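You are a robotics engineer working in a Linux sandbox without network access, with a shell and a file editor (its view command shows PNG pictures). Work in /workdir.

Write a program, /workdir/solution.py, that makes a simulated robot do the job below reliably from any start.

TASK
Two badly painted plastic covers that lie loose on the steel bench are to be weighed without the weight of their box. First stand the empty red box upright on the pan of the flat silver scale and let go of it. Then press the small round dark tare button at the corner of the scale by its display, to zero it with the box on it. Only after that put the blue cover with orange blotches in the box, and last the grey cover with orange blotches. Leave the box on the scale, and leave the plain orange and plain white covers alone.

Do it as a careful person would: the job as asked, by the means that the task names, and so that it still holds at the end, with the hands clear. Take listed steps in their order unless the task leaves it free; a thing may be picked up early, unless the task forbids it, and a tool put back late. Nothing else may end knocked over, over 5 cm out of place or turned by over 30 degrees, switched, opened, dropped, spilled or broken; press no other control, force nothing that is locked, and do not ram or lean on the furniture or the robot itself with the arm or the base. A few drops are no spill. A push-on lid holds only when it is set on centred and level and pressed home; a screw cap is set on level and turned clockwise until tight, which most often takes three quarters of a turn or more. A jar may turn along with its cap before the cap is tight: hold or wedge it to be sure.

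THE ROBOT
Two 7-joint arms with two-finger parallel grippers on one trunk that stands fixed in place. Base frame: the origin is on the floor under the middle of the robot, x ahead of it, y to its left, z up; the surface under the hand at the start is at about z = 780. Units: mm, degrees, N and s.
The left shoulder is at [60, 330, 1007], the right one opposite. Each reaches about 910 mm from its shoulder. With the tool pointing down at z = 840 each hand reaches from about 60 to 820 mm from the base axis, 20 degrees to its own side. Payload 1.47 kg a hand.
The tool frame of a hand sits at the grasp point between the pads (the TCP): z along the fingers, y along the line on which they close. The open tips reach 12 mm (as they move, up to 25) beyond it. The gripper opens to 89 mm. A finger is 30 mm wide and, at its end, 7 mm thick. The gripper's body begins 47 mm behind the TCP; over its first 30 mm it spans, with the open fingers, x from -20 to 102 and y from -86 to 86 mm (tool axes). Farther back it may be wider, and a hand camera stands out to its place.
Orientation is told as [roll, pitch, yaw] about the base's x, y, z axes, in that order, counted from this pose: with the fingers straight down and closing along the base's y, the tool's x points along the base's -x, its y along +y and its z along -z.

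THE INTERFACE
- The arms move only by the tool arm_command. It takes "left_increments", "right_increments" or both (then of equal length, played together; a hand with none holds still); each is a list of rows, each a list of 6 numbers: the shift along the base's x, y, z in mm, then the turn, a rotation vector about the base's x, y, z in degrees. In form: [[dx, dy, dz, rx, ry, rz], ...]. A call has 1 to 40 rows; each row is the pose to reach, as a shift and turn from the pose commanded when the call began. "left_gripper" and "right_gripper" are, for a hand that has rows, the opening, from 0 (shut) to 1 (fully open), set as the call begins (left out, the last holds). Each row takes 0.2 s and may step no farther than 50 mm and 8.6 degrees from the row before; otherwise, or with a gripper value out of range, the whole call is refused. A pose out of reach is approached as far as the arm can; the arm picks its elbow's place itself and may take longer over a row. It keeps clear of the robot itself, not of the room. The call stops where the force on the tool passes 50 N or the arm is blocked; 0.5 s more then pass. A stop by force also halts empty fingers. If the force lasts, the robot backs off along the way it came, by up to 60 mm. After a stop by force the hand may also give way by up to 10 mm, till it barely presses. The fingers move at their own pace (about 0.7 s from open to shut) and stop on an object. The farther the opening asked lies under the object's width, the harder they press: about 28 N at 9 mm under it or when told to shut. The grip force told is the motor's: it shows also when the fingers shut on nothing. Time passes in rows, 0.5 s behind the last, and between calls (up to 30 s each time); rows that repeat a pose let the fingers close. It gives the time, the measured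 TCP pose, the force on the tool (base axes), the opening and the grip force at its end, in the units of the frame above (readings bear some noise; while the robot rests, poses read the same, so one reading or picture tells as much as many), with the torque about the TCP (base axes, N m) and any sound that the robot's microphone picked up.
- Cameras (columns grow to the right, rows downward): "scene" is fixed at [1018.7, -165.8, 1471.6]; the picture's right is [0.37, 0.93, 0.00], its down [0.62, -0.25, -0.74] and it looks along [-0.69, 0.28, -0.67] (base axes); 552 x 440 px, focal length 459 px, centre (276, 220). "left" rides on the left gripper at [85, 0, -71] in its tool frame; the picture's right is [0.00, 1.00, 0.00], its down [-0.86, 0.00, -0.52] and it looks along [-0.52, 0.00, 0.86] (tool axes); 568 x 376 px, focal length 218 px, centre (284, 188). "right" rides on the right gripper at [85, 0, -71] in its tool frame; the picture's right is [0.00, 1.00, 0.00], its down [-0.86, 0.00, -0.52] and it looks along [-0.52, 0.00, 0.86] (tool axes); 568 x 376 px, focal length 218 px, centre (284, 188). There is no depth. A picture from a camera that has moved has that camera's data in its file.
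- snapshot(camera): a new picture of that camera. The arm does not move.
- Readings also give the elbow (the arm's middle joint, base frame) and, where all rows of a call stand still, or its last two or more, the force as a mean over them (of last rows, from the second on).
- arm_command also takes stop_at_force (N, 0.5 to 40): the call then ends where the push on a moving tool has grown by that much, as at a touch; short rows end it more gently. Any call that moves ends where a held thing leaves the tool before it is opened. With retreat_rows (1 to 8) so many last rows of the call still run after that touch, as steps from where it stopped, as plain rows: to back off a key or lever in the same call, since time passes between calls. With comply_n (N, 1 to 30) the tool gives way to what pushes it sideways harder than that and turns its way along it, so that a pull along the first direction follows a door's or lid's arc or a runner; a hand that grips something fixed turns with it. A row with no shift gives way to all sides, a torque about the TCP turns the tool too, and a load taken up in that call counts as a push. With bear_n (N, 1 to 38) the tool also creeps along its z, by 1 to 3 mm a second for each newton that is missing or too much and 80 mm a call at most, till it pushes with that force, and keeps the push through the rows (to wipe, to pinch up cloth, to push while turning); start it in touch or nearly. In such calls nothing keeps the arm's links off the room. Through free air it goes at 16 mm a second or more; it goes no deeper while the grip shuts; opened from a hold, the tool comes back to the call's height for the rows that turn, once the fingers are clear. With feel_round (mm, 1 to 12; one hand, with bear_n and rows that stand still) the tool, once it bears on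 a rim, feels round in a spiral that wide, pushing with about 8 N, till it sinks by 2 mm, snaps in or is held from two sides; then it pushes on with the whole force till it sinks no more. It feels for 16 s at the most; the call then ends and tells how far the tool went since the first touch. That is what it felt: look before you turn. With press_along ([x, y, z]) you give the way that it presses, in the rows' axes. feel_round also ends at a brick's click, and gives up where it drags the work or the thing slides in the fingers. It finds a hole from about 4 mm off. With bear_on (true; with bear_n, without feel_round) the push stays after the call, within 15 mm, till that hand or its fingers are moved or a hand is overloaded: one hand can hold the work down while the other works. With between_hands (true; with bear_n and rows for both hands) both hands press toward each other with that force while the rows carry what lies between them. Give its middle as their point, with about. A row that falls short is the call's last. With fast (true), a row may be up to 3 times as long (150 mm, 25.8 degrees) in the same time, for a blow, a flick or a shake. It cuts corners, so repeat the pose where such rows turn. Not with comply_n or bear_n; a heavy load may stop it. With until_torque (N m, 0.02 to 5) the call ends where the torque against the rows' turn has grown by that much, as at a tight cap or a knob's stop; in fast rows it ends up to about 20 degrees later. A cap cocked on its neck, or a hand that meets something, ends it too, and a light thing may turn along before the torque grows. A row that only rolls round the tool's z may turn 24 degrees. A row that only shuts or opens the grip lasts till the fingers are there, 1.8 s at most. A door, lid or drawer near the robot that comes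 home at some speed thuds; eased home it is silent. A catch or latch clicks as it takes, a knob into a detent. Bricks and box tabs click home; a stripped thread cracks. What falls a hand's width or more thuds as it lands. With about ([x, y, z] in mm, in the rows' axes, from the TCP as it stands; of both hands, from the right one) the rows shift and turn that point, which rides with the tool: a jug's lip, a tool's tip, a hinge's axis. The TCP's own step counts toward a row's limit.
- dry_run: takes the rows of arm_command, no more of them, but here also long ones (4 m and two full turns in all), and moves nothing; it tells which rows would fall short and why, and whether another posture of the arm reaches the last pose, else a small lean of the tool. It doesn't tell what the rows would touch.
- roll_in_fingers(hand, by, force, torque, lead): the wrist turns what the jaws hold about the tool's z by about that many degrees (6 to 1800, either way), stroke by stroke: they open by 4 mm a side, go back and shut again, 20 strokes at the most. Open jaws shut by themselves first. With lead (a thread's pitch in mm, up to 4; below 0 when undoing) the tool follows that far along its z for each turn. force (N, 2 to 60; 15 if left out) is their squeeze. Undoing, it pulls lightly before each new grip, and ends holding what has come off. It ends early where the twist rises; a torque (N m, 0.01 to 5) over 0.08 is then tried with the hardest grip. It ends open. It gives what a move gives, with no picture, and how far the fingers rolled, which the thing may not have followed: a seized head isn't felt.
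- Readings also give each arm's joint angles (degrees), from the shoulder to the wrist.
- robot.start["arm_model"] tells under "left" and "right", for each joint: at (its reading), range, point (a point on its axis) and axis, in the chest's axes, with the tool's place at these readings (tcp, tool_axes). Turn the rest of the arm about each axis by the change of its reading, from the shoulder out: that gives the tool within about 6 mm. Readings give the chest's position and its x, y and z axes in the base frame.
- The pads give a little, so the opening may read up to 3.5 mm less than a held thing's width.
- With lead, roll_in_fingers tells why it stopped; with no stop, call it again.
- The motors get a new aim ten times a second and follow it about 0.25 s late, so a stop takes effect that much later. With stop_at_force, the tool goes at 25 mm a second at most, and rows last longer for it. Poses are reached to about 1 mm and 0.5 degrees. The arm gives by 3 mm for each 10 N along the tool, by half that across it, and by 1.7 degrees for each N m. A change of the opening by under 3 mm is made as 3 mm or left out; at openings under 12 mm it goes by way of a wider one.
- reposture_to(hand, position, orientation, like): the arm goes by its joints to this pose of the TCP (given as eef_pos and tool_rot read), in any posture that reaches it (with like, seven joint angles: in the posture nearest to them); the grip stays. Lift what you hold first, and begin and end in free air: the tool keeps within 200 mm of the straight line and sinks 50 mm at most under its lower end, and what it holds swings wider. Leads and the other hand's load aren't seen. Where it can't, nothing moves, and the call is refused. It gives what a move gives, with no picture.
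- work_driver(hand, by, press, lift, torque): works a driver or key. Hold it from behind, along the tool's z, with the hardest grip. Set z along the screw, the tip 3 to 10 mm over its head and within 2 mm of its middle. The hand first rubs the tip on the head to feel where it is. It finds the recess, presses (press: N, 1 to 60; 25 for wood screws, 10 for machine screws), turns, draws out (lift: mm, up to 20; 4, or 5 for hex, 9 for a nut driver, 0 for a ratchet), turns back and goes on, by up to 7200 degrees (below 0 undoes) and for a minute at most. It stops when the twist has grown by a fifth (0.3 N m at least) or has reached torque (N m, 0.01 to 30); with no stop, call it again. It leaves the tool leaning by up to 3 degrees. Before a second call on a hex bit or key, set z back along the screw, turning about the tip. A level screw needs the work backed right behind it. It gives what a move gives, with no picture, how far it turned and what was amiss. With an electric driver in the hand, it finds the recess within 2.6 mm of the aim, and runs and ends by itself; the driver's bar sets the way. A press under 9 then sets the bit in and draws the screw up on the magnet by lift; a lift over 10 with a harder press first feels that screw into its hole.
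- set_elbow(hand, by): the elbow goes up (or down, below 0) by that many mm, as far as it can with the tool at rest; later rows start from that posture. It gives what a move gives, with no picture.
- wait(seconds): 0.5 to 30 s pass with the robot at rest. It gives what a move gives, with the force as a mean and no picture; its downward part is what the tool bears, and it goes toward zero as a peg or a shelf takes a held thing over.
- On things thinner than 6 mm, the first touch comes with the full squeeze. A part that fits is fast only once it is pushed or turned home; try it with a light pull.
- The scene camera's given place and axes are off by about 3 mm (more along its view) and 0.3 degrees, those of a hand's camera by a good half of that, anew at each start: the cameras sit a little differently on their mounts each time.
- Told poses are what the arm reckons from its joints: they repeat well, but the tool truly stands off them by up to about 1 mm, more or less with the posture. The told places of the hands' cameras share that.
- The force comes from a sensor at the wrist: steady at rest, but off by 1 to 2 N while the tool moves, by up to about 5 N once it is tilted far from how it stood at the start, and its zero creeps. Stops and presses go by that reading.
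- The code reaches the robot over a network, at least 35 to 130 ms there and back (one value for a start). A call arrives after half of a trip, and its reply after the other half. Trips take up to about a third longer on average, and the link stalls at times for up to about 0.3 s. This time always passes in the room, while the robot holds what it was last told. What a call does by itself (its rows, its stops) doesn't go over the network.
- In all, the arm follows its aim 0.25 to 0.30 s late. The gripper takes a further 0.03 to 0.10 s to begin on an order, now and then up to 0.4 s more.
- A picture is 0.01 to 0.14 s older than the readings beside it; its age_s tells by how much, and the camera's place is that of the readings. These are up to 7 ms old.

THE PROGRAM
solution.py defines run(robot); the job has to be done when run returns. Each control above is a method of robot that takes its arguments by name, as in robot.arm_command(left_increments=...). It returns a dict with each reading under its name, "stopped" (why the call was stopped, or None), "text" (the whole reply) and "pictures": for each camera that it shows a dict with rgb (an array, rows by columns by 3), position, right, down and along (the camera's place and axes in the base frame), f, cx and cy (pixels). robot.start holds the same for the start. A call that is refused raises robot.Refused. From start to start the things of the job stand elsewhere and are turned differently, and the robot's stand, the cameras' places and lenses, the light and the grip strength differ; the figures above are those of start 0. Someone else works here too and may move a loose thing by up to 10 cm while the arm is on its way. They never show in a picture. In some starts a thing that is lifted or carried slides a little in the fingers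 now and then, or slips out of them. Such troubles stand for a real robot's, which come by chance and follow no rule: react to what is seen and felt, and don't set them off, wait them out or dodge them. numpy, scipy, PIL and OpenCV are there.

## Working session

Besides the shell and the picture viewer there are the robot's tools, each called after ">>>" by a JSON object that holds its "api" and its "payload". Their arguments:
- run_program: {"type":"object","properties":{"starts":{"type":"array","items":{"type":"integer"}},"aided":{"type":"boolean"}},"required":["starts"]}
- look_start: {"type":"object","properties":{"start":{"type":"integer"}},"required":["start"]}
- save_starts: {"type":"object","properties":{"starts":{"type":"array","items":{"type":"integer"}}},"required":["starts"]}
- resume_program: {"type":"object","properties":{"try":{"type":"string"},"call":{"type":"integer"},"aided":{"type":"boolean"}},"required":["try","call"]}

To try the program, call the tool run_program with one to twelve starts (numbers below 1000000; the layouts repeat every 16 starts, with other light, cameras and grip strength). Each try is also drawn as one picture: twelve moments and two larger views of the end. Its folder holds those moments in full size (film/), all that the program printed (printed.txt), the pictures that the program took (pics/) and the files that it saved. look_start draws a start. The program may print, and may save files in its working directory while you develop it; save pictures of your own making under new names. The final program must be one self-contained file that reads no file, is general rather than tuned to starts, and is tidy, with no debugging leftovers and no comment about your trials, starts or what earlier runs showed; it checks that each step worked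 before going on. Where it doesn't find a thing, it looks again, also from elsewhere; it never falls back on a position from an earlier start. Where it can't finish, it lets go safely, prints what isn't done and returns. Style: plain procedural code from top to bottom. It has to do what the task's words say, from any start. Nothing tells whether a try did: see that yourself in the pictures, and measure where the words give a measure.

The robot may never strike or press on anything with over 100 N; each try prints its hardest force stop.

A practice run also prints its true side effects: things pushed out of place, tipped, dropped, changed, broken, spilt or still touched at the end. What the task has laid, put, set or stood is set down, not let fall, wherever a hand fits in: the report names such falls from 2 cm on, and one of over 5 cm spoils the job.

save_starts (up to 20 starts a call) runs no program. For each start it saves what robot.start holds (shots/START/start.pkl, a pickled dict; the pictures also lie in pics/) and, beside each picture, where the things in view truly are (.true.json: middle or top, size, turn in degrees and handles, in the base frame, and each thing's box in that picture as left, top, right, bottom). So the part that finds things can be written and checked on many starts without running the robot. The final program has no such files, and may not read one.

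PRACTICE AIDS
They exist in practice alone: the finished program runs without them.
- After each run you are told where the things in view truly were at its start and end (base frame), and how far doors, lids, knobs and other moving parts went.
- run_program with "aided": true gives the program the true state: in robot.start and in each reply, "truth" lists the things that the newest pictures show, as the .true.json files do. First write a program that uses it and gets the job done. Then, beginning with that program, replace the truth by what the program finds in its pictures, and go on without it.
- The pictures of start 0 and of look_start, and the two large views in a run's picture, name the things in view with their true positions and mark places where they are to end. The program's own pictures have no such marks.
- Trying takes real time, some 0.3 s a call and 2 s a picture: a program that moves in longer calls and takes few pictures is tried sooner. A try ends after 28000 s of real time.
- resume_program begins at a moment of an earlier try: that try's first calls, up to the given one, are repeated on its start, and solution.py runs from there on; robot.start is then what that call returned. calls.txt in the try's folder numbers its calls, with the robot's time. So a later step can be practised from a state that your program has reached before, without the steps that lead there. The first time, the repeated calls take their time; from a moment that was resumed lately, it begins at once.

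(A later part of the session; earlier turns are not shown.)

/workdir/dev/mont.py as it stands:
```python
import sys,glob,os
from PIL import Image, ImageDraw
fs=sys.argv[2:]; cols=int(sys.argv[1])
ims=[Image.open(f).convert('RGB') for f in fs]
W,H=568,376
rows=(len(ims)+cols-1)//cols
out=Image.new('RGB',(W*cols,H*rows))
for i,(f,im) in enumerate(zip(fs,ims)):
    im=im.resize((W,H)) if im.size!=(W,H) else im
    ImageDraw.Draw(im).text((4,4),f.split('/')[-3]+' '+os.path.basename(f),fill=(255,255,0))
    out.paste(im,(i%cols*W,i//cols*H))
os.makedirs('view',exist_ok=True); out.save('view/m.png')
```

View /workdir/view/disp.png

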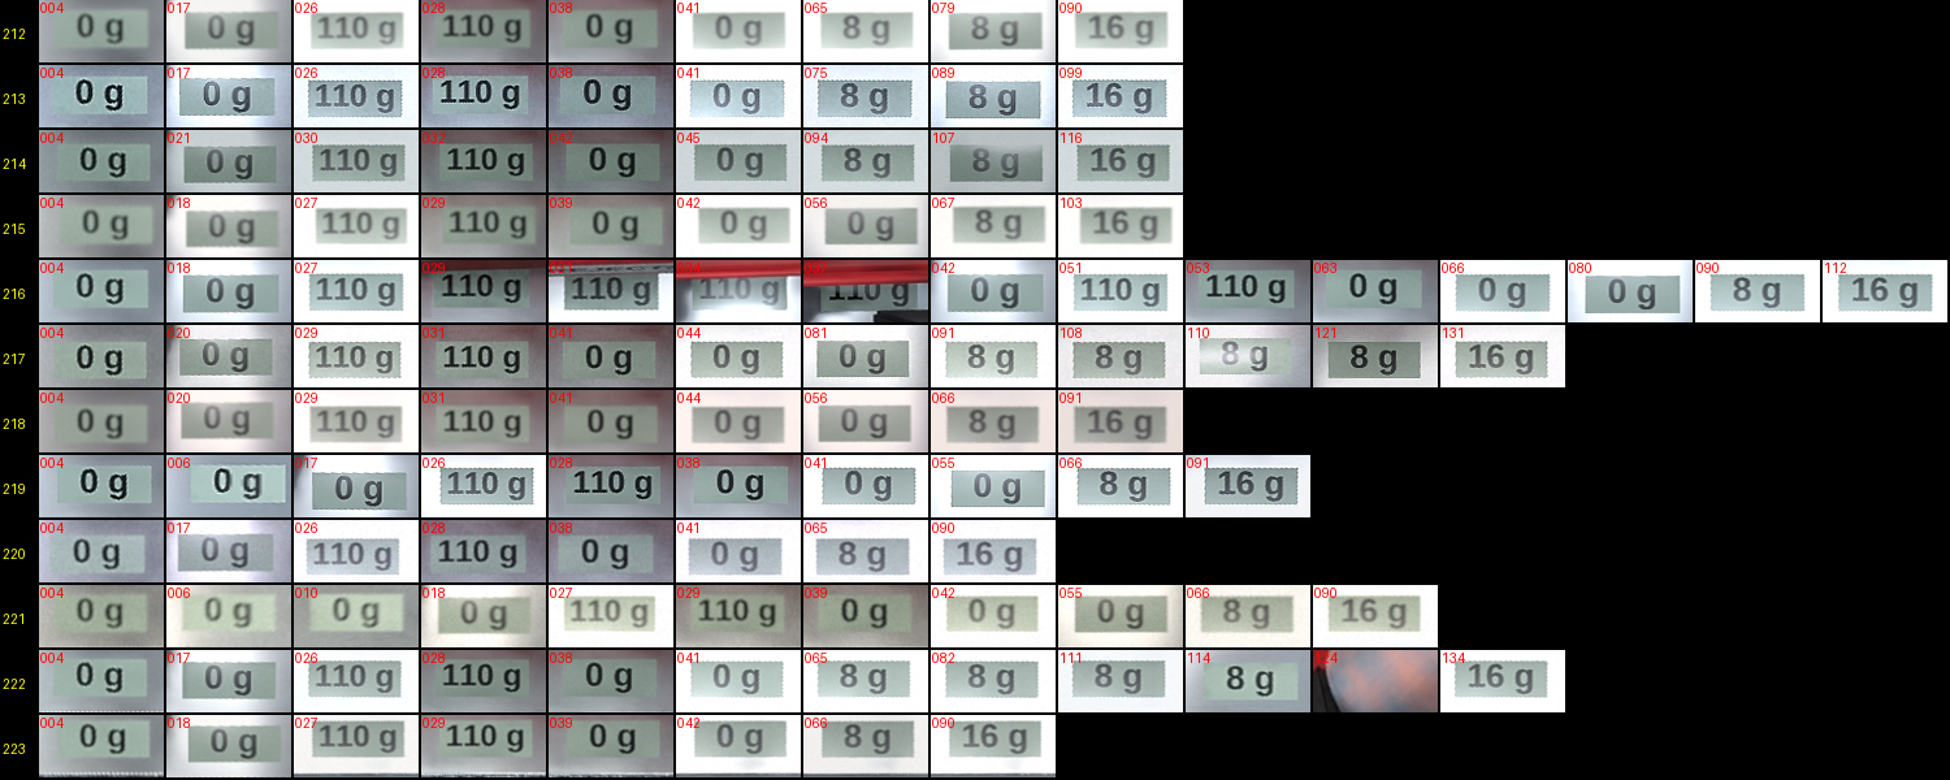

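View /workdir/view/order.png

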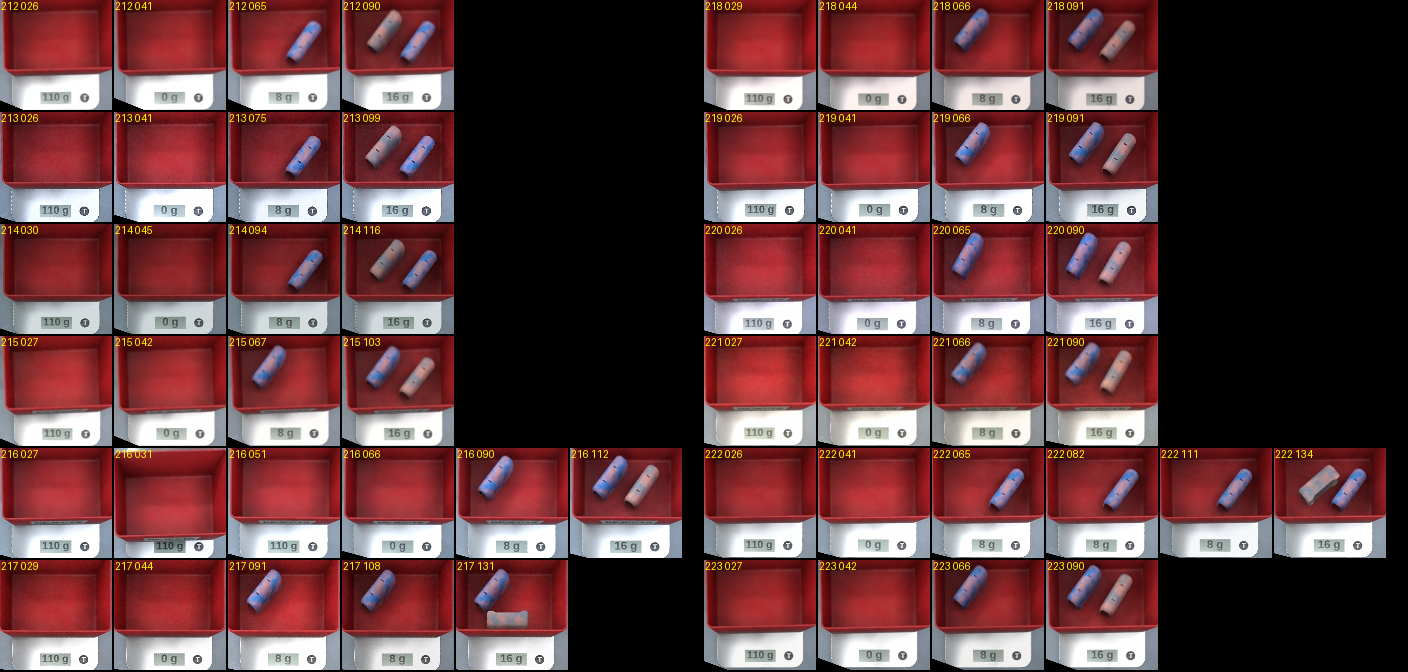

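```bash
cd /workdir && R=runs/028_start; python3 dev/mont.py 4 ${R}213/pics/043_right.png ${R}213/pics/047_right.png ${R}213/pics/050_right.png ${R}213/pics/057_right.png ${R}215/pics/070_right.png ${R}215/pics/074_right.png ${R}215/pics/080_right.png ${R}215/pics/081_scene.png ${R}217/pics/097_right.png ${R}217/pics/105_right.png ${R}217/pics/106_scene.png ${R}222/pics/079_right.png ${R}222/pics/088_right.png ${R}222/pics/091_right.png ${R}222/pics/099_right.png ${R}222/pics/108_right.png; python3 -c "
from PIL import Image
im=Image.open('view/m.png'); im.resize((int(im.width*.75),int(im.height*.75)),Image.LANCZOS).save('view/m.png')"; sed -n '40,50p' ${R}213/calls.txt | tr '\n' ';'; echo; sed -n '52,64p' ${R}215/calls.txt | tr '\n' ';'; echo; sed -n '52,90p' ${R}222/calls.txt | tr '\n' ';'; cmp dev/main.py solution.py && echo same; grep -n "open(\|truth\|pickle\|import " solution.py
```

```text
40 69.8 s snapshot;41 69.9 s snapshot;42 71.4 s arm_command;43 71.6 s snapshot;44 72.5 s arm_command;45 77.4 s arm_command;46 77.5 s snapshot;47 79.9 s arm_command;48 81.7 s arm_command;49 86.0 s arm_command;50 87.5 s arm_command;
52 91.9 s snapshot;53 96.0 s arm_command;54 96.1 s snapshot;55 97.0 s arm_command;56 101.4 s arm_command;57 101.5 s snapshot;58 103.5 s arm_command;59 105.0 s wait;60 106.8 s arm_command;61 108.5 s arm_command;62 108.5 s snapshot;63 108.6 s snapshot;64 110.2 s arm_command;
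52 88.5 s snapshot;53 93.7 s arm_command;54 93.7 s snapshot;55 94.6 s arm_command;56 99.0 s arm_command;57 99.0 s snapshot;58 100.9 s arm_command;59 102.8 s arm_command;60 104.4 s wait;61 106.2 s arm_command;62 108.2 s arm_command;63 108.2 s snapshot;64 108.3 s snapshot;65 113.5 s arm_command;66 113.6 s snapshot;67 117.3 s arm_command;68 117.4 s snapshot;69 118.3 s arm_command;70 122.9 s arm_command;71 122.9 s snapshot;72 124.7 s arm_command;73 124.8 s snapshot;74 124.8 s snapshot;75 131.8 s arm_command;76 133.2 s arm_command;77 133.2 s snapshot;78 134.1 s arm_command;79 138.7 s arm_command;80 138.7 s snapshot;81 140.7 s arm_command;82 142.6 s arm_command;83 145.8 s arm_command;84 147.4 s wait;85 149.2 s arm_command;86 151.0 s arm_command;87 151.0 s snapshot;88 151.1 s snapshot;89 156.8 s arm_command;90 156.8 s snapshot;same
8:import cv2
9:import numpy as np
10:from scipy import ndimage
11:from scipy.spatial.transform import Rotation
```

View /workdir/view/m.png

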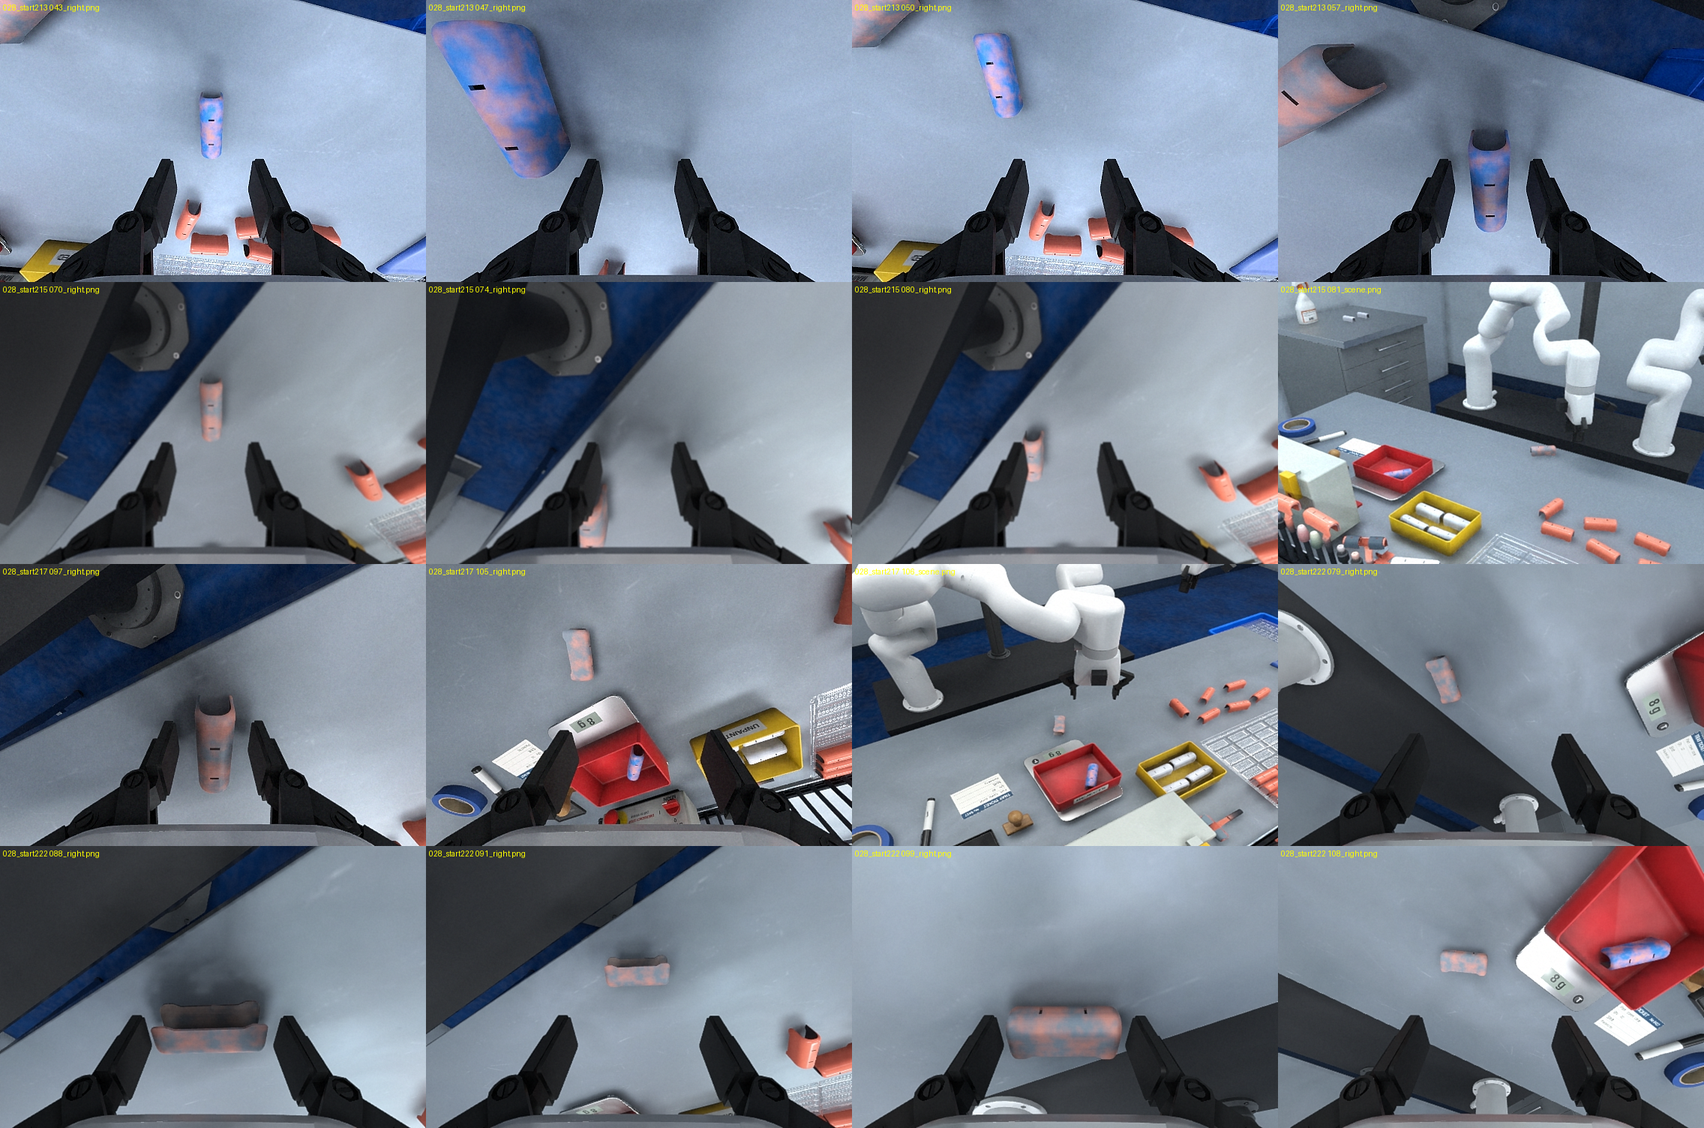

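```bash
cd /workdir && R=runs/028_start214/pics; python3 dev/mont.py 2 $R/000_scene.png $R/008_scene.png $R/006_right.png $R/010_right.png
```

```text
(no output)
```

View /workdir/view/m.png

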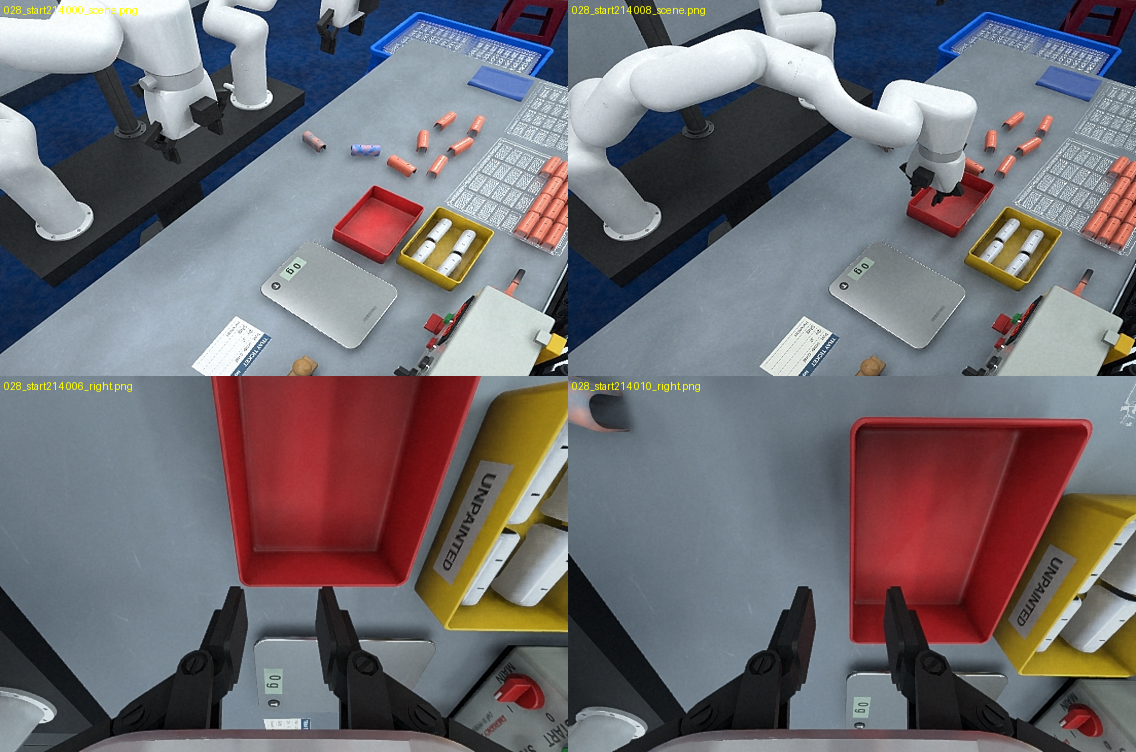

